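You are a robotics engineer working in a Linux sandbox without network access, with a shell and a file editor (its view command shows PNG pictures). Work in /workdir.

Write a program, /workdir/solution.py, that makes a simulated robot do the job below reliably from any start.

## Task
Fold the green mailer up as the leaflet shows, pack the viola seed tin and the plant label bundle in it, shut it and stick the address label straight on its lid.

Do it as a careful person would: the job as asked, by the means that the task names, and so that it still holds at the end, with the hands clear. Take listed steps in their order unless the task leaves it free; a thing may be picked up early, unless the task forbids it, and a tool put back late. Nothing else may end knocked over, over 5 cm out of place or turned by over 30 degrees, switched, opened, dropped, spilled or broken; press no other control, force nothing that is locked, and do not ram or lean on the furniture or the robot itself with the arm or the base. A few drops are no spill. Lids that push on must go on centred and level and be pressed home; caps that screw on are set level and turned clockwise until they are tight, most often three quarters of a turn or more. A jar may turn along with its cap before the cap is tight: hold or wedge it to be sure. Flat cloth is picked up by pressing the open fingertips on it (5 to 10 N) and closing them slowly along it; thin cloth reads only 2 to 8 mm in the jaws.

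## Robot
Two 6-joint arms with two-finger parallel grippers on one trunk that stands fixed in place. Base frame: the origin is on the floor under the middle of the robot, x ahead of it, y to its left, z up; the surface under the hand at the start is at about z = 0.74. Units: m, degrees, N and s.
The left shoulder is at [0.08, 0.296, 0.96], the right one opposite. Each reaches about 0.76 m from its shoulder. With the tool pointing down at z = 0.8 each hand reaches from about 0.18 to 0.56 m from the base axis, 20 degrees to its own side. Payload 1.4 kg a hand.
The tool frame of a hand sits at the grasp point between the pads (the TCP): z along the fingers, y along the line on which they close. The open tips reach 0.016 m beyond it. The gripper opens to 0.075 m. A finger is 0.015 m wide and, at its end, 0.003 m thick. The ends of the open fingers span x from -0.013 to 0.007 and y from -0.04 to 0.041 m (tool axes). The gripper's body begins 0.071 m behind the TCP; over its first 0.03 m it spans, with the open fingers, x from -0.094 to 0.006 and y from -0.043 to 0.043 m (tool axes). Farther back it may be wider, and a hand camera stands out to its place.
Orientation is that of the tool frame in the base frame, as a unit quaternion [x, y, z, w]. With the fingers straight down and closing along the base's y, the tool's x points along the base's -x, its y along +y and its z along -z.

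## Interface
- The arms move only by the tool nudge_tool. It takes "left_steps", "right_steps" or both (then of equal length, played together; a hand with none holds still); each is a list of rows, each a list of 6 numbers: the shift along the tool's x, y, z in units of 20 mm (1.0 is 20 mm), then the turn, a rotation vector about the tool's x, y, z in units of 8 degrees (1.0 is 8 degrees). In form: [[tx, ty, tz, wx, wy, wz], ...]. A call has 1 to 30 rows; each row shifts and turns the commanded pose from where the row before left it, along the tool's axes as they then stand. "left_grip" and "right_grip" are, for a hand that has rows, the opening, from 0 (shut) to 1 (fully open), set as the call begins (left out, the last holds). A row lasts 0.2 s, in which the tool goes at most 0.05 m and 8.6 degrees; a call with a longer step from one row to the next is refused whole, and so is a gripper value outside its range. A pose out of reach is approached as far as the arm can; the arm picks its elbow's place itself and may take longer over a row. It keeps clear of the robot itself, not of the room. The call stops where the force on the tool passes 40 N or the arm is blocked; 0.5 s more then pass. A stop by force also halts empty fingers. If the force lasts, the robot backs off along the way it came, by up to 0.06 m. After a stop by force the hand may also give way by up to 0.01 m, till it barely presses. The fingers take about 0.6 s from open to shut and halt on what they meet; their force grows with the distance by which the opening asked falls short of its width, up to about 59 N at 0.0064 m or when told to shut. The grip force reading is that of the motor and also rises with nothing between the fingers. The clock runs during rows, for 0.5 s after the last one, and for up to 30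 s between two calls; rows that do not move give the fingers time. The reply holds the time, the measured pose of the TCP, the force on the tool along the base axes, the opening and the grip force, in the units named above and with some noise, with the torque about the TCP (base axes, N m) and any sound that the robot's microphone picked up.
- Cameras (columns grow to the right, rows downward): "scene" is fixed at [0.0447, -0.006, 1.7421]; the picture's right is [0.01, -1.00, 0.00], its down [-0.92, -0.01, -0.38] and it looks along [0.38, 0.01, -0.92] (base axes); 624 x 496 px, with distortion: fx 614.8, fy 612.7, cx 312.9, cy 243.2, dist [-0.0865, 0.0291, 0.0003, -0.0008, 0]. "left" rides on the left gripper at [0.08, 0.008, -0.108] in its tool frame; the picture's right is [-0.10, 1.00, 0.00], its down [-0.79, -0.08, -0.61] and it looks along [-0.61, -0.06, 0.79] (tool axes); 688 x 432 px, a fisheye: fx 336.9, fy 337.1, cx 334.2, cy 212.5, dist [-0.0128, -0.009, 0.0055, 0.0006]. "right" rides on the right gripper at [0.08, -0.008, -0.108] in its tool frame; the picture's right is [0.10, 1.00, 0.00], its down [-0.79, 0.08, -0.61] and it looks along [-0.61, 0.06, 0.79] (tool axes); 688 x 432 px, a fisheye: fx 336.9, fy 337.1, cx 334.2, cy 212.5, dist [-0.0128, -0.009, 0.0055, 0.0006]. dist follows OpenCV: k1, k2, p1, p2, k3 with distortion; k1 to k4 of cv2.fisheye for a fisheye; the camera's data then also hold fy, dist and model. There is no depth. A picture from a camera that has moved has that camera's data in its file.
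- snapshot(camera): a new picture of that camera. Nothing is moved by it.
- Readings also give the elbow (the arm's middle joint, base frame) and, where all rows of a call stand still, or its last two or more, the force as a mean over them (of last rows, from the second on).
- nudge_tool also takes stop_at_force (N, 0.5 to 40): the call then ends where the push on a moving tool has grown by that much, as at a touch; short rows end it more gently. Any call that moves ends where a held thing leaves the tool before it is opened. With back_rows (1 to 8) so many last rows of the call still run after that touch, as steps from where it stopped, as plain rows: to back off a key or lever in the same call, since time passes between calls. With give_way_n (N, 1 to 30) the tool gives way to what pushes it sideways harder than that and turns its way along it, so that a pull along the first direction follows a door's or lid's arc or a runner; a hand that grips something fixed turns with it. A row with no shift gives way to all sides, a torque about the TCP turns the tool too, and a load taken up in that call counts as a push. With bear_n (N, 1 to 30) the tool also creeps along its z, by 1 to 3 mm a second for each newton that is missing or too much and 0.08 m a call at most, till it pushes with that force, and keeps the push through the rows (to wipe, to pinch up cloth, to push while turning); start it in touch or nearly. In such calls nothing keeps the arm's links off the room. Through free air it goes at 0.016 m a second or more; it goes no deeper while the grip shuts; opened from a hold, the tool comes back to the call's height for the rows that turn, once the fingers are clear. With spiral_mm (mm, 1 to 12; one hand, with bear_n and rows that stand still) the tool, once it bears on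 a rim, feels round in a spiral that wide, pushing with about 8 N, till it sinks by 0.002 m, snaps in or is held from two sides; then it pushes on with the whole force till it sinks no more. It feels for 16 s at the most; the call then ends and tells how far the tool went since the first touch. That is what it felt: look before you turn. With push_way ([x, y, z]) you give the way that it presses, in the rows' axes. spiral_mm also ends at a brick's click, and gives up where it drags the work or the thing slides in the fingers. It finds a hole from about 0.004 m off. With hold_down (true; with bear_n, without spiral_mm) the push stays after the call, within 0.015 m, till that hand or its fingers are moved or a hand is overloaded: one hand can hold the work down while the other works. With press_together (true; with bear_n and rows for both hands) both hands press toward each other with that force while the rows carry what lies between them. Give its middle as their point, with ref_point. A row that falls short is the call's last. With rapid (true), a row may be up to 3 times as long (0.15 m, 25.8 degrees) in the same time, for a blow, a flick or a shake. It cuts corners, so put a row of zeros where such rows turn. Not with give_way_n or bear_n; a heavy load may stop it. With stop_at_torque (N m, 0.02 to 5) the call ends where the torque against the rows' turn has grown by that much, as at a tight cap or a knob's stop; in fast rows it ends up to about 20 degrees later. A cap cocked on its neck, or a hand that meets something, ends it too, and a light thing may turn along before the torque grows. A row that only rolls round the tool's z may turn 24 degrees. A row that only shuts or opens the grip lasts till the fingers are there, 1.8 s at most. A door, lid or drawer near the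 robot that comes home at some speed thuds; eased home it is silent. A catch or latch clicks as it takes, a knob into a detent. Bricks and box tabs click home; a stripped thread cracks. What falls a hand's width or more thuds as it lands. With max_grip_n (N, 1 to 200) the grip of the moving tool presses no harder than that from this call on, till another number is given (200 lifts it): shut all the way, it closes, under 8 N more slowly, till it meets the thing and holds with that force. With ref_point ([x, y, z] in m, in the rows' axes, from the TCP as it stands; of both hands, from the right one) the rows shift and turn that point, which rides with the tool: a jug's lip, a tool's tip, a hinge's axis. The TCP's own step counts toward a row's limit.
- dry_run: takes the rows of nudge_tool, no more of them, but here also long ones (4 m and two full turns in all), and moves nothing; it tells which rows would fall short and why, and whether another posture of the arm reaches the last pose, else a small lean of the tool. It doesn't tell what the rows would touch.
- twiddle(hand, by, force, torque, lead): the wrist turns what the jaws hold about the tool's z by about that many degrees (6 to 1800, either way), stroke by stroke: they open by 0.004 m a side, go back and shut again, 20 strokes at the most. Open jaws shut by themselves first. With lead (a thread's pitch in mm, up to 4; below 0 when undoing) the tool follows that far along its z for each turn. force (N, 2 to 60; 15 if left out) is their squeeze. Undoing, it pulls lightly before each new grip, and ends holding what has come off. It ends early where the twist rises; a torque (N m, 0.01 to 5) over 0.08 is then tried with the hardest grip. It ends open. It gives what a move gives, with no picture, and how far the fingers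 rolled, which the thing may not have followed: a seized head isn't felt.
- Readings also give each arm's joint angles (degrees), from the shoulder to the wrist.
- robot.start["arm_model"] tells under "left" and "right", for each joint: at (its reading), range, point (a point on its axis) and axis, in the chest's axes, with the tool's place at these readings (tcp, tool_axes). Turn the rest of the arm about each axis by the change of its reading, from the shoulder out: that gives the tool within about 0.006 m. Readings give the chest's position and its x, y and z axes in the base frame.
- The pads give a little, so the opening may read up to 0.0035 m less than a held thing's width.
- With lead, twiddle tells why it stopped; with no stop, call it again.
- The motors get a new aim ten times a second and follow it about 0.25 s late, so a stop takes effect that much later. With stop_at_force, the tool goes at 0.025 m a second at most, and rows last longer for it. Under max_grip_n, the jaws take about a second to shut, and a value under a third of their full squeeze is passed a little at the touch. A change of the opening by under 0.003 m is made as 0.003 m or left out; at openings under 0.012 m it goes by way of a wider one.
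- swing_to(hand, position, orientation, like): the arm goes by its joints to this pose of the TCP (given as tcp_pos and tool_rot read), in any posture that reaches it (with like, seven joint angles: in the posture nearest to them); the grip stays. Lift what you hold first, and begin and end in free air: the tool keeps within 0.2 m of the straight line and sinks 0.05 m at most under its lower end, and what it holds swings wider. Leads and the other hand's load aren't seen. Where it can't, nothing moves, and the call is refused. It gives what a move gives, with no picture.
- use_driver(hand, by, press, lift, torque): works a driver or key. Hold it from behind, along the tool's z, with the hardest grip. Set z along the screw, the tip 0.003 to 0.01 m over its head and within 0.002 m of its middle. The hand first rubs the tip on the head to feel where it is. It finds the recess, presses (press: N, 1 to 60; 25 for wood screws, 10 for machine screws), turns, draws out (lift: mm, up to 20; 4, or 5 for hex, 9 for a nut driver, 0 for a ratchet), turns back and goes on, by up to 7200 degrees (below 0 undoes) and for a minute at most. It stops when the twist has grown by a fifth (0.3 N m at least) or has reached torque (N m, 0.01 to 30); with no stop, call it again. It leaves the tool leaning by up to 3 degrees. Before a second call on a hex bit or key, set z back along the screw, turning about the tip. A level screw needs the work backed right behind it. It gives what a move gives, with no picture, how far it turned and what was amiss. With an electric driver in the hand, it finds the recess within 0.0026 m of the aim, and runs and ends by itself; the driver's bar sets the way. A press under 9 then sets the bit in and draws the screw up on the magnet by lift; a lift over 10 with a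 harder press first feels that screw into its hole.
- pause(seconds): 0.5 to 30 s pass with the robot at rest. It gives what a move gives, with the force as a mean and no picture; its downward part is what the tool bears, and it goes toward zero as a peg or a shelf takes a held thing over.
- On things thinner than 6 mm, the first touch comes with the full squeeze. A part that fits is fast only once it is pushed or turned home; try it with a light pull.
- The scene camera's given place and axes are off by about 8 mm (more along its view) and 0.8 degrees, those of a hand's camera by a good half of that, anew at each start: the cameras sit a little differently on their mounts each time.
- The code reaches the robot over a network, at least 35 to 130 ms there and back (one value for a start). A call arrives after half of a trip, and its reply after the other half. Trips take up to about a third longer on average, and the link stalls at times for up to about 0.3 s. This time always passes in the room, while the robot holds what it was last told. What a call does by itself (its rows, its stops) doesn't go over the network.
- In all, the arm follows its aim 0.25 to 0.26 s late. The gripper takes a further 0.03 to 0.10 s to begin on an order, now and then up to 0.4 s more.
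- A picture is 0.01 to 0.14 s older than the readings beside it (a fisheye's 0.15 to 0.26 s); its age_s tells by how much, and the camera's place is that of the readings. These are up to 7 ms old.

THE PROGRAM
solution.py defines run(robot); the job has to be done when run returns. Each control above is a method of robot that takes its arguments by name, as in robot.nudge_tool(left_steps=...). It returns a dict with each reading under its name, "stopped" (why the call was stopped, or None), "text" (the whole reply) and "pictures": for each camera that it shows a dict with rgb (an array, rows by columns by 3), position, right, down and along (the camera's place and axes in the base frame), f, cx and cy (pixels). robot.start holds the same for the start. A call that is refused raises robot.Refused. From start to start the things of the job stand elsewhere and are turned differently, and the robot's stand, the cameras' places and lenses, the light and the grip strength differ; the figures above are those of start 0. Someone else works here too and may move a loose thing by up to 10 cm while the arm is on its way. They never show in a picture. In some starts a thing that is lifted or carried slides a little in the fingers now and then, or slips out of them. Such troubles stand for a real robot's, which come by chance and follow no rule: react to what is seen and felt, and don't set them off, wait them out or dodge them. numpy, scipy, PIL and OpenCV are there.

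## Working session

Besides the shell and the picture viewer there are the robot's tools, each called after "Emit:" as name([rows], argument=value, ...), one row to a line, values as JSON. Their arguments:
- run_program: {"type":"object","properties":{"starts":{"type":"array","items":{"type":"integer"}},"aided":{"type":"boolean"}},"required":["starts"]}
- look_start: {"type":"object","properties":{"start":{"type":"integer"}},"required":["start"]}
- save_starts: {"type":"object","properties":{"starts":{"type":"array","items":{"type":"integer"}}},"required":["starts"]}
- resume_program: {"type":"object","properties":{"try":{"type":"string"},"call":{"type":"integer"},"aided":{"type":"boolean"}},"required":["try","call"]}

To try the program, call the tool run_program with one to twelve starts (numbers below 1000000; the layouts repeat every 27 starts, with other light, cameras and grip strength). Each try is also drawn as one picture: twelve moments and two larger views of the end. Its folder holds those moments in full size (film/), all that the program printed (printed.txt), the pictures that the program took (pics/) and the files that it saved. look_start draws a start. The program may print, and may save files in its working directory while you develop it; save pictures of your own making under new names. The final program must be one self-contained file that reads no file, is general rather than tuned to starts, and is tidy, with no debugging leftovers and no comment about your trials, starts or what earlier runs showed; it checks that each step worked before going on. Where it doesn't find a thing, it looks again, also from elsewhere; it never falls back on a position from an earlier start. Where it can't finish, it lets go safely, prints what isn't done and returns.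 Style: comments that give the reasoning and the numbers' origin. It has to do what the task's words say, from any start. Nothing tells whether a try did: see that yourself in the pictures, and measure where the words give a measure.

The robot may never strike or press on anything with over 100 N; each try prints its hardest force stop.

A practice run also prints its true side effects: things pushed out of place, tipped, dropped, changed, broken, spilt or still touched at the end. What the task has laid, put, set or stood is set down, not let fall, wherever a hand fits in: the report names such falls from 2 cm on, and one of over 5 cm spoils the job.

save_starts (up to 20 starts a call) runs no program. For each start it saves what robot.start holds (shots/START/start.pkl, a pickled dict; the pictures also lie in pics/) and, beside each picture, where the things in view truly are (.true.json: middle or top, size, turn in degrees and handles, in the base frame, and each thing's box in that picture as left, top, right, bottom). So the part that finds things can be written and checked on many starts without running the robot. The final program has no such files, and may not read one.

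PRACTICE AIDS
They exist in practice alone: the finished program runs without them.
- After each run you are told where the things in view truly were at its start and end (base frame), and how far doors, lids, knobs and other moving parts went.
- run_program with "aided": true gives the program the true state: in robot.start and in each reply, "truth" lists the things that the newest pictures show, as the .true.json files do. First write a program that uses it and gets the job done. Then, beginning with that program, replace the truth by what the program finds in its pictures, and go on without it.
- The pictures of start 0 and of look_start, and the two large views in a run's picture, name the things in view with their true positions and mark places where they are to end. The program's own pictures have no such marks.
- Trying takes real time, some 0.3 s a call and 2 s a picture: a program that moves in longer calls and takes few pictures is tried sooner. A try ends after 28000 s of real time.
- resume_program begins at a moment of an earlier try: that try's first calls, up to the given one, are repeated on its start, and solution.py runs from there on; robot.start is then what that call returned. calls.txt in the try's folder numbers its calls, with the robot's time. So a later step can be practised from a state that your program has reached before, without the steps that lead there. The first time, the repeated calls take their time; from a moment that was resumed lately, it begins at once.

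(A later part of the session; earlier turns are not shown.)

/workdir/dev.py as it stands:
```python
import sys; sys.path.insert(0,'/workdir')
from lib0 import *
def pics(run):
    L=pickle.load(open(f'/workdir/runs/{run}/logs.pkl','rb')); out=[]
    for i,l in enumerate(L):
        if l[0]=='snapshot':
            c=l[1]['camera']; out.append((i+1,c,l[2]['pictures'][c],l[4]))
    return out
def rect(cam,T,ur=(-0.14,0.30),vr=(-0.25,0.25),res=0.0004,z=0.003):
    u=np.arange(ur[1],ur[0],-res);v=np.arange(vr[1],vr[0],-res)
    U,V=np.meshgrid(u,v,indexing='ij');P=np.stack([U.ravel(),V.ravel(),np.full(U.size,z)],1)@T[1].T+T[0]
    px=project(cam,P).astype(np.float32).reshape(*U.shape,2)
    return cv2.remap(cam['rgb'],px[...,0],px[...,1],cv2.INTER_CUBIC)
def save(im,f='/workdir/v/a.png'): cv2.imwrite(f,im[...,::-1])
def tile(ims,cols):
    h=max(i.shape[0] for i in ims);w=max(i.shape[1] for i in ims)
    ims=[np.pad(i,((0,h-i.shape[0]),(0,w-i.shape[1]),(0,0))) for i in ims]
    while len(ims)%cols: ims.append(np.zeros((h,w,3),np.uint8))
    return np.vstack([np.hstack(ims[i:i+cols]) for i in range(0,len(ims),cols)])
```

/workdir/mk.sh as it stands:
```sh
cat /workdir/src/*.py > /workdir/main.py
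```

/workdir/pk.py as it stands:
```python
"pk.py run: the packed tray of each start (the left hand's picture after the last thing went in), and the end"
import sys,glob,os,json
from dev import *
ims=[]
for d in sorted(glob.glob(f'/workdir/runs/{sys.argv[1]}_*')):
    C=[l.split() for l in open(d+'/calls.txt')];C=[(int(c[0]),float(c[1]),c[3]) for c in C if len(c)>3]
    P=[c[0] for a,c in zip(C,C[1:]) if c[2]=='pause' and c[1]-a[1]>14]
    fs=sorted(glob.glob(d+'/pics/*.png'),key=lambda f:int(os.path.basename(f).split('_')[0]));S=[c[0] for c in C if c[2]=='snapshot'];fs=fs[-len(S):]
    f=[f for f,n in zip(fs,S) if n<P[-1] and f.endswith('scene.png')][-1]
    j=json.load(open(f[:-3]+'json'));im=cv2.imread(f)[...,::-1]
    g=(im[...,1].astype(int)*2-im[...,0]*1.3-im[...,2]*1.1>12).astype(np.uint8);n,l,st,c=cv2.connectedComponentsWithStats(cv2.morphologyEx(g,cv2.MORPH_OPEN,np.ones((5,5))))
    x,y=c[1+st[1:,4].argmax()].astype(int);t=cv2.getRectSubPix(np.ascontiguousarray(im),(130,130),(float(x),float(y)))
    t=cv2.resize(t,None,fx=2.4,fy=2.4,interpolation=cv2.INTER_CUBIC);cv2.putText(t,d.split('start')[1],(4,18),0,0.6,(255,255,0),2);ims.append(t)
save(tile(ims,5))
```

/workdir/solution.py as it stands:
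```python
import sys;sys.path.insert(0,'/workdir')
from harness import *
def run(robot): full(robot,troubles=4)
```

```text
truly, at the end (base frame, m): address label middle [0.371, -0.053, 0.802], turned -94.0 degrees; green mailer left wall top middle [0.376, 0.061, 0.802], turned to 92.4 degrees (shut 90.0, open 0.0); green mailer right wall top middle [0.366, -0.119, 0.802], turned to 91.6 degrees (shut 90.0, open 0.0); green mailer left outer wall middle [0.377, 0.065, 0.772], turned to 89.6 degrees (shut 90.0, open 0.0); green mailer right outer wall middle [0.366, -0.122, 0.772], turned to 89.6 degrees (shut 90.0, open 0.0); green mailer left lid wing middle [0.377, 0.053, 0.778], turned to 89.0 degrees (shut 90.0, open 0.0); green mailer left inner wall middle [0.376, 0.057, 0.772], turned to 86.9 degrees (shut 90.0, open 0.0); green mailer right inner wall middle [0.366, -0.115, 0.772], turned to 87.7 degrees (shut 90.0, open 0.0); green mailer right lid wing middle [0.367, -0.111, 0.778], turned to 90.1 degrees (shut 90.0, open 0.0); green mailer lid middle [0.371, -0.029, 0.8], turned to 91.4 degrees (shut 90.0, open 0.0); green mailer front wall middle [0.317, -0.026, 0.772], turned to 89.3 degrees (shut 90.0, open 0.0); green mailer back wall middle [0.424, -0.032, 0.772], turned to 91.1 degrees (shut 90.0, open 0.0); label feeder middle [0.556, -0.131, 0.777], turned -94.0 degrees; leaflet middle [0.756, 0.108, 0.873], turned -94.0 degrees
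truly, parts that move: green mailer right wall top turns from 90 (shut) to 0 (open) degrees: 0 at the start, -0.1 to 95 on the way, 91.6 at the end; green mailer right outer wall turns from 90 (shut) to 0 (open) degrees: -0 at the start, -0.1 to 90.7 on the way, 89.6 at the end; green mailer right front ear turns from 90 (shut) to 0 (open) degrees: -0 at the start, -29.9 to 157.3 on the way, 89.5 at the end; green mailer right inner wall turns from 90 (shut) to 0 (open) degrees: 0 at the start, -0.1 to 111.5 on the way, 87.7 at the end; green mailer left front ear turns from 90 (shut) to 0 (open) degrees: -0 at the start, -33.6 to 158.5 on the way, 89.5 at the end; green mailer left wall top turns from 90 (shut) to 0 (open) degrees: 0 at the start, -0.4 to 99.2 on the way, 92.4 at the end; green mailer right back ear turns from 90 (shut) to 0 (open) degrees: 0 at the start, -28.9 to 168.8 on the way, 89.5 at the end; green mailer left inner wall turns from 90 (shut) to 0 (open) degrees: 0 at the start, -0.1 to 110.5 on the way, 86.9 at the end
The mailer is folded, packed, shut and labelled.

start 475: the program ran to its end; ended at 1457 s after 734 calls; force stops 0; side effects: none; picture: runs/153_start475/film.png
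truly, at the start (base frame, m): green mailer middle [0.244, 0.044, 0.741], turned -83.0 degrees; viola seed tin middle [0.441, 0.274, 0.748], turned -28.0 degrees; green mailer inside top [0.248, 0.044, 0.743], turned -83.0 degrees; plant label bundle middle [0.472, 0.398, 0.748], turned -174.0 degrees; address label middle [0.403, -0.346, 0.815], turned -64.0 degrees; green mailer right outer wall middle [0.259, -0.079, 0.741], turned to -0.0 degrees (shut 90.0, open 0.0); green mailer right wall top middle [0.264, -0.113, 0.741], turned to 0.0 degrees (shut 90.0, open 0.0); green mailer right back ear middle [0.34, -0.058, 0.741], turned to 0.0 degrees (shut 90.0, open 0.0); green mailer right inner wall middle [0.268, -0.146, 0.741], turned to 0.0 degrees (shut 90.0, open 0.0); green mailer right front ear middle [0.176, -0.079, 0.741], turned to -0.0 degrees (shut 90.0, open 0.0); green mailer left back ear middle [0.312, 0.167, 0.741], turned to 0.0 degrees (shut 90.0, open 0.0); green mailer left lid wing middle [0.396, 0.168, 0.741], turned to 0.0 degrees (shut 90.0, open 0.0); green mailer back wall middle [0.327, 0.054, 0.741], turned to -0.0 degrees (shut 90.0, open 0.0); green mailer left inner wall middle [0.22, 0.233, 0.741], turned to 0.0 degrees (shut 90.0, open 0.0); green mailer front wall middle [0.161, 0.033, 0.741], turned to -0.0 degrees (shut 90.0, open 0.0); green mailer left wall top middle [0.224, 0.2, 0.741], turned to 0.0 degrees (shut 90.0, open 0.0)
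truly, at the end (base frame, m): address label middle [0.428, -0.046, 0.802], turned -83.0 degrees; green mailer left wall top middle [0.41, 0.062, 0.802], turned to 91.4 degrees (shut 90.0, open 0.0); green mailer right wall top middle [0.432, -0.117, 0.803], turned to 90.4 degrees (shut 90.0, open 0.0); label feeder middle [0.439, -0.328, 0.777], turned -64.0 degrees; green mailer left outer wall middle [0.409, 0.065, 0.772], turned to 89.6 degrees (shut 90.0, open 0.0); green mailer right outer wall middle [0.433, -0.12, 0.772], turned to 89.5 degrees (shut 90.0, open 0.0); green mailer left inner wall middle [0.41, 0.058, 0.772], turned to 87.9 degrees (shut 90.0, open 0.0); green mailer right lid wing middle [0.432, -0.109, 0.778], turned to 89.1 degrees (shut 90.0, open 0.0); green mailer right inner wall middle [0.432, -0.113, 0.772], turned to 88.9 degrees (shut 90.0, open 0.0); green mailer left lid wing middle [0.412, 0.053, 0.778], turned to 92.2 degrees (shut 90.0, open 0.0); green mailer lid middle [0.421, -0.027, 0.8], turned to 91.5 degrees (shut 90.0, open 0.0); green mailer front wall middle [0.368, -0.034, 0.772], turned to 89.3 degrees (shut 90.0, open 0.0); green mailer tuck flap middle [0.371, -0.034, 0.771], turned to 88.1 degrees (shut 90.0, open 0.0); green mailer back wall middle [0.474, -0.021, 0.772], turned to 91.1 degrees (shut 90.0, open 0.0); leaflet middle [0.685, 0.144, 0.873], turned -90.0 degrees; blue blotter middle [0.393, 0.585, 0.751], turned -89.0 degrees
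truly, parts that move: green mailer right outer wall turns from 90 (shut) to 0 (open) degrees: -0 at the start, -0.1 to 90.4 on the way, 89.5 at the end; green mailer right wall top turns from 90 (shut) to 0 (open) degrees: 0 at the start, 0 to 95 on the way, 90.4 at the end; green mailer right back ear turns from 90 (shut) to 0 (open) degrees: 0 at the start, -28.5 to 165.3 on the way, 89.5 at the end; green mailer right inner wall turns from 90 (shut) to 0 (open) degrees: 0 at the start, -0.1 to 112.2 on the way, 88.9 at the end; green mailer right front ear turns from 90 (shut) to 0 (open) degrees: -0 at the start, -27.9 to 152.8 on the way, 89.5 at the end; green mailer left back ear turns from 90 (shut) to 0 (open) degrees: 0 at the start, -28.5 to 165.1 on the way, 89.5 at the end; green mailer left lid wing turns from 90 (shut) to 0 (open) degrees: 0 at the start, -22.5 to 157.1 on the way, 92.2 at the end; green mailer back wall turns from 90 (shut) to 0 (open) degrees: -0 at the start, -0 to 91.4 on the way, 91.1 at the end
The mailer is folded, packed, shut and labelled.

start 476: the program ran to its end; ended at 1364 s after 676 calls; force stops 0; side effects: none; picture: runs/153_start476/film.png
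truly, at the start (base frame, m): green mailer middle [0.328, 0.018, 0.741], turned -81.0 degrees; viola seed tin middle [0.374, 0.387, 0.748], turned 14.0 degrees; green mailer inside top [0.332, 0.019, 0.743], turned -81.0 degrees; plant label bundle middle [0.445, 0.254, 0.748], turned 43.0 degrees; address label middle [0.491, -0.346, 0.815], turned -94.0 degrees; green mailer right front ear middle [0.263, -0.106, 0.741], turned to -0.0 degrees (shut 90.0, open 0.0); green mailer left wall top middle [0.304, 0.174, 0.741], turned to 0.0 degrees (shut 90.0, open 0.0); green mailer left inner wall middle [0.299, 0.207, 0.741], turned to 0.0 degrees (shut 90.0, open 0.0); green mailer left back ear middle [0.393, 0.143, 0.741], turned to 0.0 degrees (shut 90.0, open 0.0); green mailer left outer wall middle [0.309, 0.141, 0.741], turned to -0.0 degrees (shut 90.0, open 0.0); green mailer front wall middle [0.245, 0.006, 0.741], turned to 0.0 degrees (shut 90.0, open 0.0); green mailer right outer wall middle [0.347, -0.104, 0.741], turned to -0.0 degrees (shut 90.0, open 0.0); green mailer right wall top middle [0.352, -0.138, 0.741], turned to 0.0 degrees (shut 90.0, open 0.0); green mailer left lid wing middle [0.477, 0.146, 0.741], turned to 0.0 degrees (shut 90.0, open 0.0); green mailer left front ear middle [0.229, 0.118, 0.741], turned to -0.0 degrees (shut 90.0, open 0.0); green mailer right inner wall middle [0.357, -0.171, 0.741], turned to 0.0 degrees (shut 90.0, open 0.0)
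truly, at the end (base frame, m): address label middle [0.37, 0.01, 0.802], turned -86.0 degrees; green mailer left wall top middle [0.361, 0.116, 0.803], turned to 90.3 degrees (shut 90.0, open 0.0); green mailer right wall top middle [0.374, -0.064, 0.802], turned to 91.2 degrees (shut 90.0, open 0.0); green mailer left outer wall middle [0.361, 0.119, 0.772], turned to 89.5 degrees (shut 90.0, open 0.0); green mailer left inner wall middle [0.361, 0.112, 0.773], turned to 89.0 degrees (shut 90.0, open 0.0); green mailer left lid wing middle [0.363, 0.108, 0.778], turned to 89.3 degrees (shut 90.0, open 0.0); green mailer right outer wall middle [0.374, -0.067, 0.772], turned to 89.6 degrees (shut 90.0, open 0.0); green mailer right inner wall middle [0.374, -0.06, 0.772], turned to 88.2 degrees (shut 90.0, open 0.0); green mailer right lid wing middle [0.375, -0.055, 0.778], turned to 92.7 degrees (shut 90.0, open 0.0); green mailer lid middle [0.368, 0.026, 0.8], turned to 91.5 degrees (shut 90.0, open 0.0); green mailer front wall middle [0.314, 0.022, 0.772], turned to 89.3 degrees (shut 90.0, open 0.0); green mailer back wall middle [0.42, 0.03, 0.772], turned to 91.1 degrees (shut 90.0, open 0.0); label feeder middle [0.531, -0.349, 0.777], turned -94.0 degrees; cover card middle [0.358, 0.535, 0.751], turned -89.0 degrees; pink blotter middle [0.273, 0.535, 0.751], turned -91.0 degrees; batten rest middle [0.406, 0.535, 0.744], turned -90.0 degrees
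truly, parts that move: green mailer right front ear turns from 90 (shut) to 0 (open) degrees: -0 at the start, -33 to 161.2 on the way, 89.5 at the end; green mailer left wall top turns from 90 (shut) to 0 (open) degrees: 0 at the start, 0 to 94.9 on the way, 90.3 at the end; green mailer left inner wall turns from 90 (shut) to 0 (open) degrees: 0 at the start, -0.2 to 108.3 on the way, 89 at the end; green mailer left back ear turns from 90 (shut) to 0 (open) degrees: 0 at the start, -28.9 to 163.9 on the way, 89.5 at the end; green mailer left outer wall turns from 90 (shut) to 0 (open) degrees: -0 at the start, -0.1 to 90.4 on the way, 89.5 at the end; green mailer front wall turns from 90 (shut) to 0 (open) degrees: 0 at the start, 0 to 147.5 on the way, 89.3 at the end; green mailer right outer wall turns from 90 (shut) to 0 (open) degrees: -0 at the start, -7.5 to 90.5 on the way, 89.6 at the end; green mailer right wall top turns from 90 (shut) to 0 (open) degrees: 0 at the start, -0.2 to 99.4 on the way, 91.2 at the end
The mailer is folded, packed, shut and labelled.

start 477: the program ran to its end; ended at 1401 s after 696 calls; force stops 1, the hardest at 40 N; side effects: none; picture: runs/153_start477/film.png
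truly, at the start (base frame, m): green mailer middle [0.361, 0.026, 0.741], turned -80.0 degrees; viola seed tin middle [0.336, 0.333, 0.748], turned -84.0 degrees; green mailer inside top [0.365, 0.027, 0.743], turned -80.0 degrees; plant label bundle middle [0.573, 0.271, 0.748], turned 88.0 degrees; address label middle [0.583, -0.3, 0.815], turned -84.0 degrees; pink blotter middle [0.323, 0.535, 0.751], turned -91.0 degrees; green mailer right front ear middle [0.3, -0.1, 0.741], turned to -0.0 degrees (shut 90.0, open 0.0); green mailer front wall middle [0.278, 0.011, 0.741], turned to 0.0 degrees (shut 90.0, open 0.0); green mailer right outer wall middle [0.383, -0.096, 0.741], turned to -0.0 degrees (shut 90.0, open 0.0); cover card middle [0.408, 0.535, 0.751], turned -89.0 degrees; green mailer right wall top middle [0.389, -0.129, 0.741], turned to 0.0 degrees (shut 90.0, open 0.0); green mailer right inner wall middle [0.395, -0.162, 0.741], turned to 0.0 degrees (shut 90.0, open 0.0); batten rest middle [0.456, 0.535, 0.744], turned -90.0 degrees; green mailer right back ear middle [0.462, -0.071, 0.741], turned to 0.0 degrees (shut 90.0, open 0.0); green mailer left front ear middle [0.259, 0.123, 0.741], turned to -0.0 degrees (shut 90.0, open 0.0); thick washer middle [0.388, 0.68, 0.743], turned -90.0 degrees
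truly, at the end (base frame, m): address label middle [0.411, -0.009, 0.802], turned -92.0 degrees; green mailer right wall top middle [0.411, -0.081, 0.802], turned to 91.4 degrees (shut 90.0, open 0.0); green mailer left wall top middle [0.414, 0.099, 0.803], turned to 89.9 degrees (shut 90.0, open 0.0); green mailer left outer wall middle [0.414, 0.102, 0.772], turned to 89.5 degrees (shut 90.0, open 0.0); green mailer right outer wall middle [0.411, -0.085, 0.772], turned to 89.6 degrees (shut 90.0, open 0.0); green mailer left inner wall middle [0.414, 0.095, 0.773], turned to 89.4 degrees (shut 90.0, open 0.0); green mailer right lid wing middle [0.413, -0.073, 0.778], turned to 89.5 degrees (shut 90.0, open 0.0); green mailer right inner wall middle [0.411, -0.077, 0.772], turned to 87.9 degrees (shut 90.0, open 0.0); green mailer left lid wing middle [0.415, 0.088, 0.778], turned to 98.0 degrees (shut 90.0, open 0.0); green mailer lid middle [0.413, 0.009, 0.8], turned to 91.5 degrees (shut 90.0, open 0.0); green mailer front wall middle [0.359, 0.01, 0.772], turned to 89.3 degrees (shut 90.0, open 0.0); green mailer tuck flap middle [0.362, 0.01, 0.771], turned to 88.1 degrees (shut 90.0, open 0.0); green mailer back wall middle [0.466, 0.008, 0.772], turned to 91.1 degrees (shut 90.0, open 0.0); label feeder middle [0.623, -0.296, 0.777], turned -84.0 degrees; cover card middle [0.408, 0.535, 0.751], turned -89.0 degrees; pink blotter middle [0.323, 0.535, 0.751], turned -91.0 degrees
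truly, parts that move: green mailer right front ear turns from 90 (shut) to 0 (open) degrees: -0 at the start, -33.5 to 150.4 on the way, 89.5 at the end; green mailer front wall turns from 90 (shut) to 0 (open) degrees: 0 at the start, -0.1 to 147.6 on the way, 89.3 at the end; green mailer right outer wall turns from 90 (shut) to 0 (open) degrees: -0 at the start, -8.8 to 90.4 on the way, 89.6 at the end; green mailer right wall top turns from 90 (shut) to 0 (open) degrees: 0 at the start, -0.3 to 95 on the way, 91.4 at the end; green mailer right inner wall turns from 90 (shut) to 0 (open) degrees: 0 at the start, -0.4 to 110.7 on the way, 87.9 at the end; green mailer right back ear turns from 90 (shut) to 0 (open) degrees: 0 at the start, -27.8 to 170.8 on the way, 89.5 at the end; green mailer left front ear turns from 90 (shut) to 0 (open) degrees: -0 at the start, -30.9 to 162.1 on the way, 89.5 at the end; green mailer left inner wall turns from 90 (shut) to 0 (open) degrees: 0 at the start, -0.1 to 109.7 on the way, 89.4 at the end
545 While trying to fold the left wing: the crease wing is at 76 degrees.
The mailer is folded, packed, shut and labelled.

start 478: the program ran to its end; ended at 1421 s after 680 calls; force stops 0; side effects: none; picture: runs/153_start478/film.png
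truly, at the start (base frame, m): green mailer middle [0.359, 0.004, 0.741], turned -106.0 degrees; viola seed tin middle [0.331, 0.298, 0.748], turned 172.0 degrees; green mailer inside top [0.363, 0.003, 0.743], turned -106.0 degrees; plant label bundle middle [0.542, 0.203, 0.748], turned 145.0 degrees; address label middle [0.509, -0.252, 0.815], turned -119.0 degrees; pink blotter middle [0.273, 0.535, 0.751], turned -91.0 degrees; cover card middle [0.358, 0.535, 0.751], turned -89.0 degrees; green mailer right front ear middle [0.248, -0.081, 0.741], turned to -0.0 degrees (shut 90.0, open 0.0); green mailer right outer wall middle [0.324, -0.114, 0.741], turned to -0.0 degrees (shut 90.0, open 0.0); green mailer right wall top middle [0.315, -0.147, 0.741], turned to 0.0 degrees (shut 90.0, open 0.0); green mailer front wall middle [0.279, 0.028, 0.741], turned to 0.0 degrees (shut 90.0, open 0.0); green mailer right inner wall middle [0.306, -0.179, 0.741], turned to 0.0 degrees (shut 90.0, open 0.0); batten rest middle [0.406, 0.535, 0.744], turned -90.0 degrees; green mailer right back ear middle [0.407, -0.128, 0.741], turned to 0.0 degrees (shut 90.0, open 0.0); blue blotter middle [0.443, 0.535, 0.751], turned -89.0 degrees; thick washer middle [0.338, 0.68, 0.743], turned -90.0 degrees
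truly, at the end (base frame, m): address label middle [0.413, -0.023, 0.802], turned -92.0 degrees; green mailer right wall top middle [0.408, -0.096, 0.802], turned to 91.4 degrees (shut 90.0, open 0.0); green mailer left wall top middle [0.416, 0.084, 0.803], turned to 89.6 degrees (shut 90.0, open 0.0); green mailer right outer wall middle [0.408, -0.1, 0.772], turned to 89.6 degrees (shut 90.0, open 0.0); green mailer left outer wall middle [0.416, 0.087, 0.772], turned to 89.5 degrees (shut 90.0, open 0.0); green mailer left lid wing middle [0.417, 0.076, 0.778], turned to 89.0 degrees (shut 90.0, open 0.0); green mailer left inner wall middle [0.416, 0.08, 0.773], turned to 89.8 degrees (shut 90.0, open 0.0); green mailer right inner wall middle [0.408, -0.093, 0.772], turned to 88.0 degrees (shut 90.0, open 0.0); green mailer right lid wing middle [0.41, -0.088, 0.778], turned to 91.5 degrees (shut 90.0, open 0.0); label feeder middle [0.544, -0.272, 0.777], turned -119.0 degrees; green mailer lid middle [0.413, -0.006, 0.8], turned to 91.5 degrees (shut 90.0, open 0.0); green mailer front wall middle [0.358, -0.004, 0.772], turned to 89.3 degrees (shut 90.0, open 0.0); green mailer tuck flap middle [0.361, -0.004, 0.771], turned to 88.1 degrees (shut 90.0, open 0.0); green mailer back wall middle [0.465, -0.009, 0.772], turned to 91.1 degrees (shut 90.0, open 0.0); cover card middle [0.358, 0.535, 0.751], turned -89.0 degrees; batten rest middle [0.406, 0.535, 0.744], turned -90.0 degrees
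truly, parts that move: green mailer right front ear turns from 90 (shut) to 0 (open) degrees: -0 at the start, -29.7 to 159 on the way, 89.5 at the end; green mailer right outer wall turns from 90 (shut) to 0 (open) degrees: -0 at the start, -0.1 to 90.5 on the way, 89.6 at the end; green mailer right wall top turns from 90 (shut) to 0 (open) degrees: 0 at the start, 0 to 96.8 on the way, 91.4 at the end; green mailer front wall turns from 90 (shut) to 0 (open) degrees: 0 at the start, 0 to 147.4 on the way, 89.3 at the end; green mailer right inner wall turns from 90 (shut) to 0 (open) degrees: 0 at the start, -0.1 to 109.6 on the way, 88 at the end; green mailer right back ear turns from 90 (shut) to 0 (open) degrees: 0 at the start, -28.1 to 167.5 on the way, 89.5 at the end; green mailer left front ear turns from 90 (shut) to 0 (open) degrees: -0 at the start, -33.4 to 158.5 on the way, 89.5 at the end; green mailer left inner wall turns from 90 (shut) to 0 (open) degrees: 0 at the start, -0.2 to 110.5 on the way, 89.8 at the end
The mailer is folded, packed, shut and labelled.
```

```bash
cd /workdir && cp -r src old/src_2242_run153 && python final.py && cp solution.py old/solution_2242.py && for s in 458 465 467 468 471 474 475 476 477 478; do echo == $s; grep -nE "press20|TROUBLE|stopped|leant|thud" runs/153_start$s/log.txt | cut -c1-170 | head -8; done; python pk.py 153
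```

```text
2343 lines; unused: ['run'] long: []
== 458
8:  ! 83 the left forearm leant on something, up to 7 N
10:  ! 85 the left forearm leant on something, up to 6 N
11:  ! 86 the left forearm leant on something, up to 6 N
71:304   press20 lwt=94 liw=86 | d [-2. -3.] 0 L[-10  87  57][-2  0 -6]g0.0
92:369   press20  | d [-3. -4.] 0 R[-11  89  55][-3  1 -8]g0.0
155:  ! 577 stopped in row 3 (left hand): the held thing left the tool; the commanded pose is now the measured one
== 465
70:315   press20 riw=86 rwt=95 | d [-1. -0.] 0 R[-12  88  57][-4  0 -6]g0.0
91:387   press20  | d [-2.  0.] 0 L[-12  90  58][-4  2 -5]g0.0
154:  ! 595 stopped in row 4 (right hand): the held thing left the tool; the commanded pose is now the measured one
== 467
77:329   press20 liw=86 lwt=94 | d [-0. -0.] 0 L[-11  90  58][-3  3 -5]g0.0
103:416   press20 riw=86 rwt=95 | d [ 0. -1.] 0 R[-13  91  57][-5  3 -6]g0.0
170:  ! 637 stopped in row 3 (left hand): the held thing left the tool; the commanded pose is now the measured one
== 468
73:323   press20 riw=86 rwt=95 | d [0. 1.] 0 R[-13  89  58][-5  1 -5]g0.0
99:408   press20 liw=86 lwt=95 | d [-2.  3.] 0 L[-13  89  58][-5  2 -5]g0.0
166:  ! 630 stopped in row 4 (left hand): the held thing left the tool; the commanded pose is now the measured one
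== 471
61:  ! 280 stopped in row 1 (left hand): the force on the tool passed its limit at 40 N (the readings are from after the stop); the commanded
80:345   press20 rwt=95 riw=86 | d [-2. -2.] 0 R[-12  91  58][-4  3 -5]g0.0
99:409   press20  | d [-2. -1.] 0 L[-18  90  53][-10   3 -10]g0.0
147:569 TROUBLE While trying to fold the left wing: the crease wing is at 69 degrees.
== 474
65:  ! 280 stopped in row 1 (left hand): the force on the tool passed its limit at 40 N (the readings are from after the stop); the commanded
82:340   press20 riw=85 rwt=95 | d [-0. -3.] 0 R[-13  91  55][-5  4 -8]g0.0
108:427   press20  | d [-2.  0.] 0 L[-17  90  58][-9  2 -5]g0.0
121:  ! 469 the left forearm leant on something, up to 6 N
125:  ! 479 the left forearm leant on something, up to 6 N
170:  ! 630 stopped in row 5 (right hand): the held thing left the tool; the commanded pose is now the measured one
== 475
85:356   press20 rwt=94 riw=86 | d [ 1. -2.] 0 R[-12  89  57][-4  2 -6]g0.0
111:447   press20 lwt=95 liw=86 | d [-1. -2.] 0 L[-11  86  57][-3 -1 -6]g0.0
178:  ! 668 stopped in row 3 (left hand): the held thing left the tool; the commanded pose is now the measured one
== 476
73:322   press20 liw=86 lwt=95 | d [-0.  1.] 0 L[-11  87  56][-3 -1 -7]g0.0
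99:409   press20  | d [-0.  0.] 0 R[-10  88  58][-2  0 -5]g0.0
161:  ! 617 stopped in row 3 (left hand): the held thing left the tool; the commanded pose is now the measured one
== 477
54:  ! 259 stopped in row 1 (left hand): the force on the tool passed its limit at 40 N (the readings are from after the stop); the commanded
71:319   press20 riw=86 rwt=95 | d [0. 1.] 0 R[-12  87  57][-4  0 -6]g0.0
91:386   press20  | d [0. 2.] 0 L[-16  92  55][-8  4 -8]g0.0
139:545 TROUBLE While trying to fold the left wing: the crease wing is at 76 degrees.
160:  ! 630 stopped in row 3 (right hand): the held thing left the tool; the commanded pose is now the measured one
== 478
78:336   press20 riw=86 rwt=95 | d [-1.  0.] 0 R[-11  88  57][-3  0 -6]g0.0
99:406   press20 liw=86 | d [-1.  1.] 0 L[-12  88  58][-4  1 -5]g0.0
162:  ! 614 stopped in row 3 (left hand): the held thing left the tool; the commanded pose is now the measured one
```

```bash
cd /workdir && cat src/1_base.py src/2_vision.py && sed -n 1,95p src/3_arm.py
```

```text
"""Fold the green mailer, pack it, shut it and label it.

Lengths are in mm, forces in N and angles in degrees; only joint angles are in radians.

The mailer's frame has its origin under the middle of the floor panel, u toward the lid,
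v to the left and z up. Every motion is written once, for the left hand in that frame, and
is mirrored in v for the right hand.
"""
import re
from collections import namedtuple
from contextlib import suppress
from copy import copy

import cv2
import numpy as np
from scipy import ndimage
from scipy.optimize import least_squares
from scipy.spatial import KDTree
from scipy.spatial.transform import Rotation

X, Y, Z = np.eye(3)
MIRROR = np.diag([1.0, -1.0, 1.0])
DOWN = np.diag([-1.0, 1.0, -1.0])  # fingers down, closing along v, camera toward the robot
TABLE_Z = 740.0


class Trouble(Exception):
    """A step did not go as meant."""


# ---------------------------------------------------------------------------- geometry

def vec(*values):
    return np.array(values, float)


def norm(v):
    return np.linalg.norm(v, axis=-1)


def unit(v):
    v = np.asarray(v, float)
    return v / (norm(v)[..., None] + 1e-12)


def rotation(rotvec):
    x, y, z = rotvec
    angle = np.sqrt(x * x + y * y + z * z) + 1e-12
    k = np.array([[0, -z, y], [z, 0, -x], [-y, x, 0]]) / angle
    return np.eye(3) + np.sin(angle) * k + (1 - np.cos(angle)) * k @ k


def rotvec_of(matrix):
    return Rotation.from_matrix(matrix).as_rotvec()


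def about(axis, degrees):
    return rotation(axis * np.radians(degrees))


def flat_frame(x, y, yaw, z=TABLE_Z):
    """Origin and axes of something that lies level."""
    return vec(x, y, z), about(Z, yaw)


def grid(*ticks):
    return np.stack(np.meshgrid(*ticks, indexing='ij'), -1).reshape(-1, len(ticks)).astype(float)


def leaning(along_u, along_v, yaw=0):
    """Tool down, turned by yaw, its fingers then swung toward +u and +v by these angles."""
    return rotation(np.radians([along_v, -along_u, 0])) @ about(Z, yaw) @ DOWN


def pointing(fingers, closing):
    """Tool with its fingers along one direction, closing as nearly as can be along the other."""
    z = unit(fingers)
    y = unit(closing - z * (closing @ z))
    return np.stack([np.cross(y, z), y, z], 1)


# ---------------------------------------------------------------------------- the mailer

THICKNESS = 2.8
FLOOR_U, FLOOR_V = 53.5, 93.3  # the creases round the floor
LID_U, TUCK_U = 114.2, 218.2  # where lid and tuck flap begin
EAR_V, WING_V = 90.0, 81.7  # where ears and lid wings begin
INNER_V, RIM_V = 161.2, 219.0  # where the inner side wall begins and ends

Panel = namedtuple('Panel', 'parent crease outward outline')


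def build_panels():
    """The flat blank, as measured in rectified pictures. The right half's names end in _r."""
    def whole(*left):
        return list(left) + [(u, -v) for u, v in reversed(left)]

    panels = {
        'floor': Panel(None, None, None, whole((FLOOR_U, FLOOR_V), (-FLOOR_U, FLOOR_V))),
        'front': Panel('floor', -FLOOR_U * X, -X, whole((-FLOOR_U, EAR_V), (-113.5, EAR_V))),
        'back': Panel('floor', FLOOR_U * X, X, whole((LID_U, EAR_V), (FLOOR_U, EAR_V))),
        'lid': Panel('back', LID_U * X, X, whole((TUCK_U, WING_V), (LID_U, WING_V))),
        'tuck': Panel('lid', TUCK_U * X, X, whole((272.4, 58), (267, 72), (254, 77), (TUCK_U, 77))),
    }
    ear = [(56, EAR_V), (111.5, EAR_V), (110, 114), (95.5, 138), (56, 138)]
    sides = {
        'front_ear': ('front', EAR_V, [(-u, v) for u, v in reversed(ear)]),
        'back_ear': ('back', EAR_V, ear),
        'wing': ('lid', WING_V, [(117, WING_V), (210.5, WING_V), (192.5, 133.7), (160, 133.7),
                                 (141.5, 120.5), (125, 103.5), (117.5, 90)]),
        'outer': ('floor', FLOOR_V, [(-54.7, FLOOR_V), (54.7, FLOOR_V), (54.7, 154.3), (-54.7, 154.3)]),
        'top': ('outer', 154.3, [(-50.3, 154.3), (50.3, 154.3), (50.3, INNER_V), (-50.3, INNER_V)]),
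        'inner': ('top', INNER_V, [(-50.3, INNER_V), (50.3, INNER_V), (47.5, RIM_V), (-47.5, RIM_V)]),
    }
    for name, (parent, v, outline) in sides.items():
        panels[name] = Panel(parent, v * Y, Y, outline)
        panels[name + '_r'] = Panel(parent + '_r' if parent in sides else parent, -v * Y, -Y,
                                    [(a, -b) for a, b in reversed(outline)])
    return panels


PANELS = build_panels()
NAMES = list(PANELS)
CREASES = NAMES[1:]


def lineage(name):
    return [] if name is None else lineage(PANELS[name].parent) + [name]


def folded(name, angles):
    """The shift and turn that take a panel from the flat blank to its folded place."""
    panel = PANELS[name]
    if panel.parent is None:
        return np.zeros(3), np.eye(3)
    shift, turn = folded(panel.parent, angles)
    hinge = panel.crease + THICKNESS / 2 * Z
    fold = about(vec(panel.outward[1], -panel.outward[0], 0), angles.get(name, 0))
    return shift + turn @ (hinge - fold @ hinge), turn @ fold


def spot(name, u, v, z=THICKNESS / 2, **angles):
    """Where the blank's point (u, v, z) of that panel is at these crease angles."""
    shift, turn = folded(name, angles)
    return shift + turn @ vec(u, v, z)


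def facing(name, **angles):
    """The normal of the panel's inner face."""
    return folded(name, angles)[1][:, 2]


def filling(outline, spacing):
    """Evenly spread points inside an outline."""
    corners = np.array(outline, np.float32)
    ticks = [np.arange(low + spacing / 2, high, spacing) for low, high in zip(corners.min(0), corners.max(0))]
    inside = [p for p in grid(*ticks) if cv2.pointPolygonTest(corners, tuple(p), True) > 3]
    return np.array([[*p, THICKNESS / 2] for p in inside]).reshape(-1, 3)


class Mailer:
    """Where the mailer lies and how far each crease is folded."""

    # Every outline is padded to eight edges, so that all panels fit in one array.
    EDGES = np.array([[[(*p.outline[(i + k) % len(p.outline)], THICKNESS / 2) for k in (0, 1)]
                       for i in range(8)] for p in PANELS.values()])
    DOTS = [filling(p.outline, 16) for p in PANELS.values()]
    CARRIES = {crease: np.array([crease in lineage(name) for name in NAMES]) for crease in CREASES}

    def __init__(self, pose, angles=None):
        self.pose = np.array(pose, float)  # x, y, yaw
        self.angles = {**dict.fromkeys(CREASES, 0.0), **(angles or {})}
        self.frame = origin, axes = flat_frame(*self.pose)
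        places = [folded(name, self.angles) for name in NAMES]
        self.shifts = np.array([origin + axes @ shift for shift, _ in places])
        self.turns = np.array([axes @ turn for _, turn in places])
        self.edges = self.shifts[:, None, None] + np.einsum('pij,pekj->peki', self.turns, self.EDGES)

    def with_angles(self, **angles):
        return Mailer(self.pose, {**self.angles, **angles})

    def dots(self):
        return np.vstack([shift + dots @ turn.T for shift, turn, dots in zip(self.shifts, self.turns, self.DOTS)])

    def hinge(self, crease):
        i, panel = NAMES.index(crease), PANELS[crease]
        return (self.shifts[i] + self.turns[i] @ (panel.crease + THICKNESS / 2 * Z),
                self.turns[i] @ np.cross(panel.outward, Z))


# ---------------------------------------------------------------------------- pictures

# Colours are divided by the table's, which takes out the light and the camera's cast. The card
# then reads as below, and anything grey, such as a hand, as a multiple of (1, 1.08, 1.26).
CARD_COLOUR = vec(0.39, 0.73, 0.60)
EXCESS_GREEN = vec(-0.69, 1, -0.31)  # gives zero on both table and grey, 0.275 on the card
CLIPPED = 240  # of 255, which leaves room for the grain


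def sample(image, pixels, outside=0.0):
    return ndimage.map_coordinates(image, [pixels[..., 1], pixels[..., 0]], order=1, cval=outside)


def ridges(image, steepness):
    """Edge points to a fraction of a pixel, with the direction in which the image rises."""
    slope = np.stack([cv2.Sobel(image, cv2.CV_32F, *d, scale=1 / 8) for d in ((1, 0), (0, 1))], -1)
    size = norm(slope)
    rows, columns = np.nonzero(size > steepness)
    pixels, uphill, here = np.c_[columns, rows].astype(float), unit(slope[rows, columns]), size[rows, columns]
    before, after = sample(size, pixels - uphill), sample(size, pixels + uphill)
    peak = (here >= before) & (here > after)
    shift = (before - after)[peak] / (before - 2 * here + after)[peak] / 2
    return pixels[peak] + shift[:, None] * uphill[peak], uphill[peak]


class Picture:
    """One picture with its camera's place; eye and axes are corrected by the calibration."""

    def __init__(self, shot, table_colour=None):
        self.focal, self.middle = vec(shot['f'], shot.get('fy', shot['f'])), vec(shot['cx'], shot['cy'])
        self.fisheye = shot.get('model') == 'fisheye'
        self.lens = np.array(shot.get('dist', np.zeros(5)), float)
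        self.eye = 1000 * np.array(shot['position'], float)
        self.axes = Rotation.from_matrix(np.array([shot['right'], shot['down'], shot['along']]).T).as_matrix()
        self.told = self.eye, self.axes
        self.rgb, self.table_colour = shot['rgb'], np.ones(3)
        self.table_colour = self.guess_table_colour(self.colours()) if table_colour is None else table_colour
        # A clipped channel is taken to be as bright as the others, so that an overexposed table keeps its hue.
        colours, clipped = self.colours(), self.rgb > CLIPPED
        colours, white = np.where(clipped, colours.max(-1, keepdims=True), colours), clipped.all(-1)
        (red, green, blue), excess = np.moveaxis(colours, -1, 0), (colours @ EXCESS_GREEN).astype(np.float32)
        greenness, blueness = excess / (green + 0.08), (blue - red) / (blue + red + 0.05)
        self.card = greenness > 0.17  # half the card's
        self.table = (abs(greenness) < 0.07) & (abs(blueness) < 0.055) & (green > 0.35) & (green < 1.4) & ~white
        # Where the mailer surely is not. Pale things count only from a hand: from above they may be an arm.
        behind = self.table | (white & (green < 1.4)) | ((green > 1.3) & ~self.card & self.fisheye)
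        self.background = cv2.erode(behind.astype(np.uint8), np.ones((5, 5), np.uint8))
        # The leaflet's green drawings are small patches of their own.
        labels, sizes = cv2.connectedComponentsWithStats(self.card.astype(np.uint8))[1:3]
        self.mailer = self.card & (sizes[labels, cv2.CC_STAT_AREA] > (1500 if self.fisheye else 700))
        self.edges = self.card_edges(excess, green, behind.astype(np.float32))

    def colours(self):
        return cv2.GaussianBlur(self.rgb.astype(np.float32), (0, 0), 0.9) / self.table_colour.astype(np.float32)

    @staticmethod
    def guess_table_colour(rgb):
        """The card is green under any cast. It suggests the table's colour, which is then sought nearby."""
        colours = rgb[::3, ::3].reshape(-1, 3) + 1
        card = colours[colours @ EXCESS_GREEN > 0.25 * colours[:, 1] + 3]
        if len(card) < 100:
            raise Trouble('no green card in view')
        guess = np.median(card, 0) / CARD_COLOUR
        for spread in (0.06, 0.04, 0.04):
            ratio = np.log(colours / guess)
            shade = ratio.mean(1)
            near = (abs(shade) < 0.3) & (norm(ratio - shade[:, None]) < spread) & (colours.max(1) < CLIPPED)
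            guess = np.median(colours[near], 0) if near.sum() > 100 else guess
        return guess

    def bend(self, flat):
        """The lens: ideal image coordinates (angles, in a fisheye) to real ones."""
        r2, k = (flat ** 2).sum(-1, keepdims=True), self.lens
        if self.fisheye:
            return flat * (1 + r2 * (k[0] + r2 * (k[1] + r2 * (k[2] + r2 * k[3]))))
        skew = k[[3, 2]]
        return flat * (1 + r2 * (k[0] + r2 * (k[1] + r2 * k[4])) + 2 * (flat @ skew)[..., None]) + r2 * skew

    def pixels(self, points):
        seen = (points - self.eye) @ self.axes
        if self.fisheye:
            flat = unit(seen[..., :2]) * np.arctan2(norm(seen[..., :2]), seen[..., 2])[..., None]
        else:
            flat = seen[..., :2] / np.maximum(seen[..., 2:], 1)
        return self.bend(np.clip(flat, -1.6, 1.6)) * self.focal + self.middle

    def rays(self, pixels):
        """Unit rays in the camera's own axes."""
        flat = real = (pixels - self.middle) / self.focal
        for _ in range(8):
            flat = flat + real - self.bend(flat)
        if self.fisheye:
            angle = norm(flat)[..., None]
            return np.concatenate([unit(flat) * np.sin(angle), np.cos(angle)], -1)
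        return unit(np.concatenate([flat, np.ones_like(flat[..., :1])], -1))

    def lookup(self, image, points):
        """The image's values where these points show, and zero out of view."""
        column, row = np.moveaxis(np.rint(self.pixels(points)).astype(int), -1, 0)
        inside = (column >= 0) & (column < image.shape[1]) & (row >= 0) & (row < image.shape[0])
        values = image[row * inside, column * inside]
        values[~inside] = 0
        return values

    def card_edges(self, excess, green, behind, most=450):
        """Rays through the card's edges, the direction across each, and which of them are firm.

        Card against background is firm: it must be the mailer's outline. Card against card may be
        an edge or a shadow. Card against anything else may be a hand in front of it, and is left out.
        """
        card = self.mailer.astype(np.float32)
        pixels, inward = ridges(excess, 0.025)
        within, beyond = pixels + 2.5 * inward, pixels - 3.5 * inward
        firm = (sample(card, within) > 0.9) & (sample(behind, beyond) > 0.9) & (sample(behind, beyond - 2 * inward) > 0.5)
        folds, uphill = ridges(np.log(green + 0.25), 0.03)
        inner = (sample(card, folds + 4 * uphill) > 0.9) & (sample(card, folds - 4 * uphill) > 0.9)
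        groups = [np.c_[pixels, inward][firm], np.c_[folds, uphill][inner]]
        groups = [g[np.linspace(0, len(g) - 1, min(len(g), most)).astype(int)] for g in groups]
        found = np.vstack(groups)
        rays = self.rays(found[:, :2])
        along = self.rays(found[:, :2] + found[:, [3, 2]] * [-1, 1])
        return rays, unit(np.cross(rays, along)), np.arange(len(found)) < len(groups[0])


Match = namedtuple('Match', 'gap normal ray depth panel firm')


def match_edges(mailer, picture, eye, axes):
    """Pair each edge point with an edge of the model; gap is how far it lies outside that edge.

    With the eye, an edge spans a plane, and a convex panel shows where a ray is inside all of its
    planes. That holds for any lens.
    """
    rays, across, firm = picture.edges
    rays, across, each = rays @ axes.T, across @ axes.T, np.arange(len(rays))
    normals = mailer.turns[:, :, 2]
    ends = mailer.edges - eye
    height = (ends[:, 0, 0] * normals).sum(1)
    ends = ends - (np.sign(height)[:, None] * normals * THICKNESS / 2)[:, None, None]  # the face in view
    planes = unit(np.cross(ends[:, :, 0], ends[:, :, 1])) * -np.sign(height)[:, None, None]
    beyond = np.einsum('ni,pei->npe', rays, planes, optimize=True)
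    edge, outside = beyond.argmax(2), beyond.max(2)
    # Seen edge-on, the planes leave an endless sliver: a cone round the panel cuts it off.
    corners = unit(ends[:, :, 0])
    axis = unit(corners.sum(1))
    width = np.arccos(np.einsum('pei,pi->pe', corners, axis).min(1))
    outside = np.maximum(outside, np.arccos(np.clip(rays @ axis.T, -1, 1)) - width - 0.003)
    a, b = np.moveaxis(ends[np.arange(len(NAMES)), edge], 2, 0)
    normal = planes[np.arange(len(NAMES)), edge]
    depth = norm(np.cross(a, b)) / (norm(np.cross(rays[:, None], b - a)) + 1e-9)
    depth = np.minimum(depth, np.maximum(norm(a), norm(b)))
    gap = outside * depth
    cover = np.where(gap < -3, abs(height / (rays @ normals.T + 1e-9)), np.inf).min(1)
    hidden = depth > cover[:, None] + 6
    askew = abs(np.einsum('npi,ni->np', normal, across)) < 0.9
    loose = abs(gap) + 1000 * (hidden | askew)
    panel = np.where(firm, outside.argmin(1), loose.argmin(1))
    gap = np.where(firm | (loose[each, panel] < 1000), gap[each, panel], 1000)
    return Match(gap, normal[each, panel], rays, depth[each, panel], panel, firm)


def edge_noise(match, picture):
    """Half a pixel from the picture and 0.7 mm from the model's outline."""
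    return np.hypot(0.7, 0.5 * match.depth / picture.focal[0])


Fit = namedtuple('Fit', 'mailer cameras weight')


def fit_mailer(mailer, pictures, pose_doubt, angle_doubts, camera_doubt, reaches, firm_only=False):
    """Robust Gauss-Newton on the edges for the mailer's pose, some creases and a small shift and
    turn of each camera. The doubts are the priors' spreads; reaches say from how far an edge
    pulls in each round. weight is the inverse covariance of the unknowns, in that order.
    """
    creases = list(angle_doubts)
    first = 3 + len(creases)
    prior = 1 / np.r_[pose_doubt, list(angle_doubts.values()), np.tile(np.repeat(camera_doubt, 3), len(pictures))] ** 2
    change, start, degree = np.zeros(len(prior)), mailer, np.radians(1)
    for reach in reaches:
        weight, pull = np.diag(prior), prior * change
        cameras = change[first:].reshape(-1, 6)
        for i, (picture, camera) in enumerate(zip(pictures, cameras)):
            eye = picture.eye + camera[:3]
            m = match_edges(mailer, picture, eye, rotation(degree * camera[3:]) @ picture.axes)
            points = eye + m.ray * m.depth[:, None]
            slope = np.zeros((len(points), len(prior)))
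            slope[:, :2] = -m.normal[:, :2]
            slope[:, 2] = -degree * np.cross(points - mailer.frame[0], m.normal)[:, 2]
            for k, crease in enumerate(creases):
                hinge, axis = mailer.hinge(crease)
                slope[:, 3 + k] = -degree * (np.cross(points - hinge, m.normal) @ axis) * Mailer.CARRIES[crease][m.panel]
            slope[:, first + 6 * i:first + 6 * i + 6] = np.c_[m.normal, degree * np.cross(points - eye, m.normal)]
            noise = edge_noise(m, picture)
            scale = np.maximum(np.where(m.firm, reach, min(reach, 4)), 2 * noise)
            # Neighbouring points share their errors, so ten of them count as one.
            trust = np.where(m.firm, 0.1, 0 if firm_only else 0.04) / (1 + (m.gap / scale) ** 2) ** 2 / (scale / 2) ** 2
            weight += slope.T @ (slope * trust[:, None])
            pull += slope.T @ (trust * m.gap)
        change -= np.linalg.solve(weight, pull)
        mailer = Mailer(start.pose + change[:3],
                        {**start.angles, **{c: start.angles[c] + d for c, d in zip(creases, change[3:])}})
    return Fit(mailer, change[first:].reshape(-1, 6), weight)


def search_pose(mailer, pictures, poses):
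    """Of these poses, the one that puts most of the model on card and least of it on the table."""
    origin, axes = mailer.frame
    dots = (mailer.dots()[::3] - origin) @ axes
    scores = np.zeros(len(poses))
    for picture in pictures:
        votes = picture.card.astype(np.int8) - picture.table
        for yaw in np.unique(poses[:, 2]):
            these = poses[:, 2] == yaw
            points = (dots @ about(Z, yaw).T + TABLE_Z * Z) + (poses[these] * [1, 1, 0])[:, None]
            scores[these] += picture.lookup(votes, points).mean(1)
    return Mailer(poses[scores.argmax()], mailer.angles), scores.max()


# ---------------------------------------------------------------------------- the arms

# From robot.start['arm_model']: a turret, three pitch joints, a swing out of the arm's plane
# and a roll. Counted as below, both arms are the same.
SHOULDER, UPPER_ARM, FOREARM, WRIST = 20.0, 264.0, 252.4, 73.9
ELBOW_KINK = np.radians(13.76)  # the elbow's reading when the arm is straight
WRIST_TO_TCP = vec(44, 0, 166.4)
# The elbow is kept 14 degrees from straight: that costs 4 mm of reach, and beyond it the arm swings and wanders.
JOINT_LOW = np.radians([-146, -86, 28, -86.5, -86.5, -116.5])
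JOINT_HIGH = np.radians([146, 116, 173, 86.5, 86.5, 116.5])
# Measured by pressing on the table and by reversing: the joints' stiffness (N mm a radian), how
# far weight pulls each past its aim and how far friction leaves it behind.
JOINT_STIFFNESS = 1000 * vec(64, 64, 64, 16, 10, 7.7)
JOINT_SAG = np.radians([0, 0.18, 0.22, -0.1, 0, 0])
JOINT_LAG = np.radians([0.23, 0.25, 0.57, 0.58, 0.45, 0.35])
SHOULDER_LAG = np.radians(0.0008)  # more per mm of lever of elbow, wrist and hand together

TIP = vec(-3, 0, 15.5)  # between the ends of the fingers, in tool axes
OPEN = 75.0
# The hand's bulk as balls, in tool axes with their radii: body, wrist and camera.
HAND_BALLS = np.array([[x, y, -93, 32] for x in (-70, -18) for y in (-20, 20)] + [[-44, 0, -155, 35], [88, 0, -118, 25]])
MOTOR_RADIUS = 30
FINGER_BALLS = [(-3, 1, 10, 7), (-17, 4, -24, 17)]  # y is counted from the pad
# The robot keeps a fatter hull than that off its own trunk. These balls fit where dry runs fall short.
GUARD_BALLS = np.array([[85, 0, -115, 33], [-53, 0, -50, 87], [-33, 0, 0, 63], [-47, 0, -169, 50]])


def linkage(q):
    """The TCP, the tool's axes, and a point and the axis of each joint, from the arm's base."""
    turret = rotation(Z * q[0])
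    upper, fore, wrist = (turret @ rotation(Y * a) for a in (q[1], q[1] + q[2] - ELBOW_KINK, q[1] + q[2] + q[3]))
    tool = wrist @ rotation(-X * q[4]) @ rotation(Z * q[5])
    points = np.cumsum([0 * X, SHOULDER * turret[:, 0], UPPER_ARM * upper[:, 2], FOREARM * fore[:, 2],
                        WRIST * wrist[:, 2], 0 * X], 0)
    axes = np.array([Z, turret[:, 1], turret[:, 1], turret[:, 1], -wrist[:, 0], tool[:, 2]])
    return points[-1] + tool @ WRIST_TO_TCP, tool, points, axes


def posture(tcp, tool):
    """The inverse of linkage with the elbow up, for one pose or many. Too far a pose gives an
    elbow angle below the straight arm's."""
    centre = tcp - tool @ WRIST_TO_TCP
    turret = np.arctan2(centre[..., 1], centre[..., 0])
    outward = np.stack([np.cos(turret), np.sin(turret), 0 * turret], -1)
    sideways = np.cross(Z, outward)
    x, y, z = np.moveaxis(tool, -1, 0)
    pitch = np.arctan2((z * outward).sum(-1), z[..., 2]) % (2 * np.pi)
    swing = np.arcsin(np.clip((z * sideways).sum(-1), -1, 1))
    swing_axis = -np.cos(pitch)[..., None] * outward + np.sin(pitch)[..., None] * Z
    roll = np.arctan2((y * swing_axis).sum(-1), -(x * swing_axis).sum(-1))
    out, up = norm(centre[..., :2]) - SHOULDER - WRIST * np.sin(pitch), centre[..., 2] - WRIST * np.cos(pitch)
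    cosine = (out ** 2 + up ** 2 - UPPER_ARM ** 2 - FOREARM ** 2) / (2 * UPPER_ARM * FOREARM)
    bend = np.arccos(np.clip(cosine, -1, 1))
    shoulder = np.arctan2(out, up) - np.arctan2(FOREARM * np.sin(bend), UPPER_ARM + FOREARM * np.cos(bend))
    elbow = bend + ELBOW_KINK
    return np.stack([turret, shoulder, elbow - 2 * np.maximum(cosine - 1, 0), pitch - shoulder - elbow, swing, roll], -1)


def leeway(q):
    """Degrees from the nearer end of each joint's range."""
    return np.degrees(np.minimum(q - JOINT_LOW, JOINT_HIGH - q))


def chest_guards(tcp, tool):
    return tcp + GUARD_BALLS[:, :3] @ tool.T


# A step of a path: the fingertips' place, the tool's axes, the force they are to exert and the
# number of rows. What is left out stays as it was.
To = namedtuple('To', 'point turn push rows', defaults=(None,) * 4)


class Arm:
    """One arm: its calibration, its readings, and the commands that get its fingertips to a place."""

    # Spreads of the calibration's unknowns, from the robot's description: six joint offsets,
    # then shift and turn of the arm's base and of the camera on its mount (mm and radians).
    DOUBT = np.repeat([0.05, 0.05, 5, 0.015, 4, 0.01], 3)

    def __init__(self, name, start):
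        self.name, self.suffix = name, '' if name == 'left' else '_r'
        self.mirror = np.eye(3) if name == 'left' else MIRROR
        joints = 1000 * (np.array(start['arm_model'][name]['point']) + start['chest position'])
        self.base = vec(*joints[0, :2], joints[1, 2])
        self.errors = np.zeros(18)
        self.read(start)
        tcp, tool = self.reading
        eye, axes = Picture(start['pictures'][name], np.ones(3)).told
        self.mount = tool.T @ (eye - tcp), tool.T @ axes
        self.resync()

    def own(self, name):
        """The panel of that name on this arm's side."""
        return name + self.suffix if name + self.suffix in PANELS else name
```

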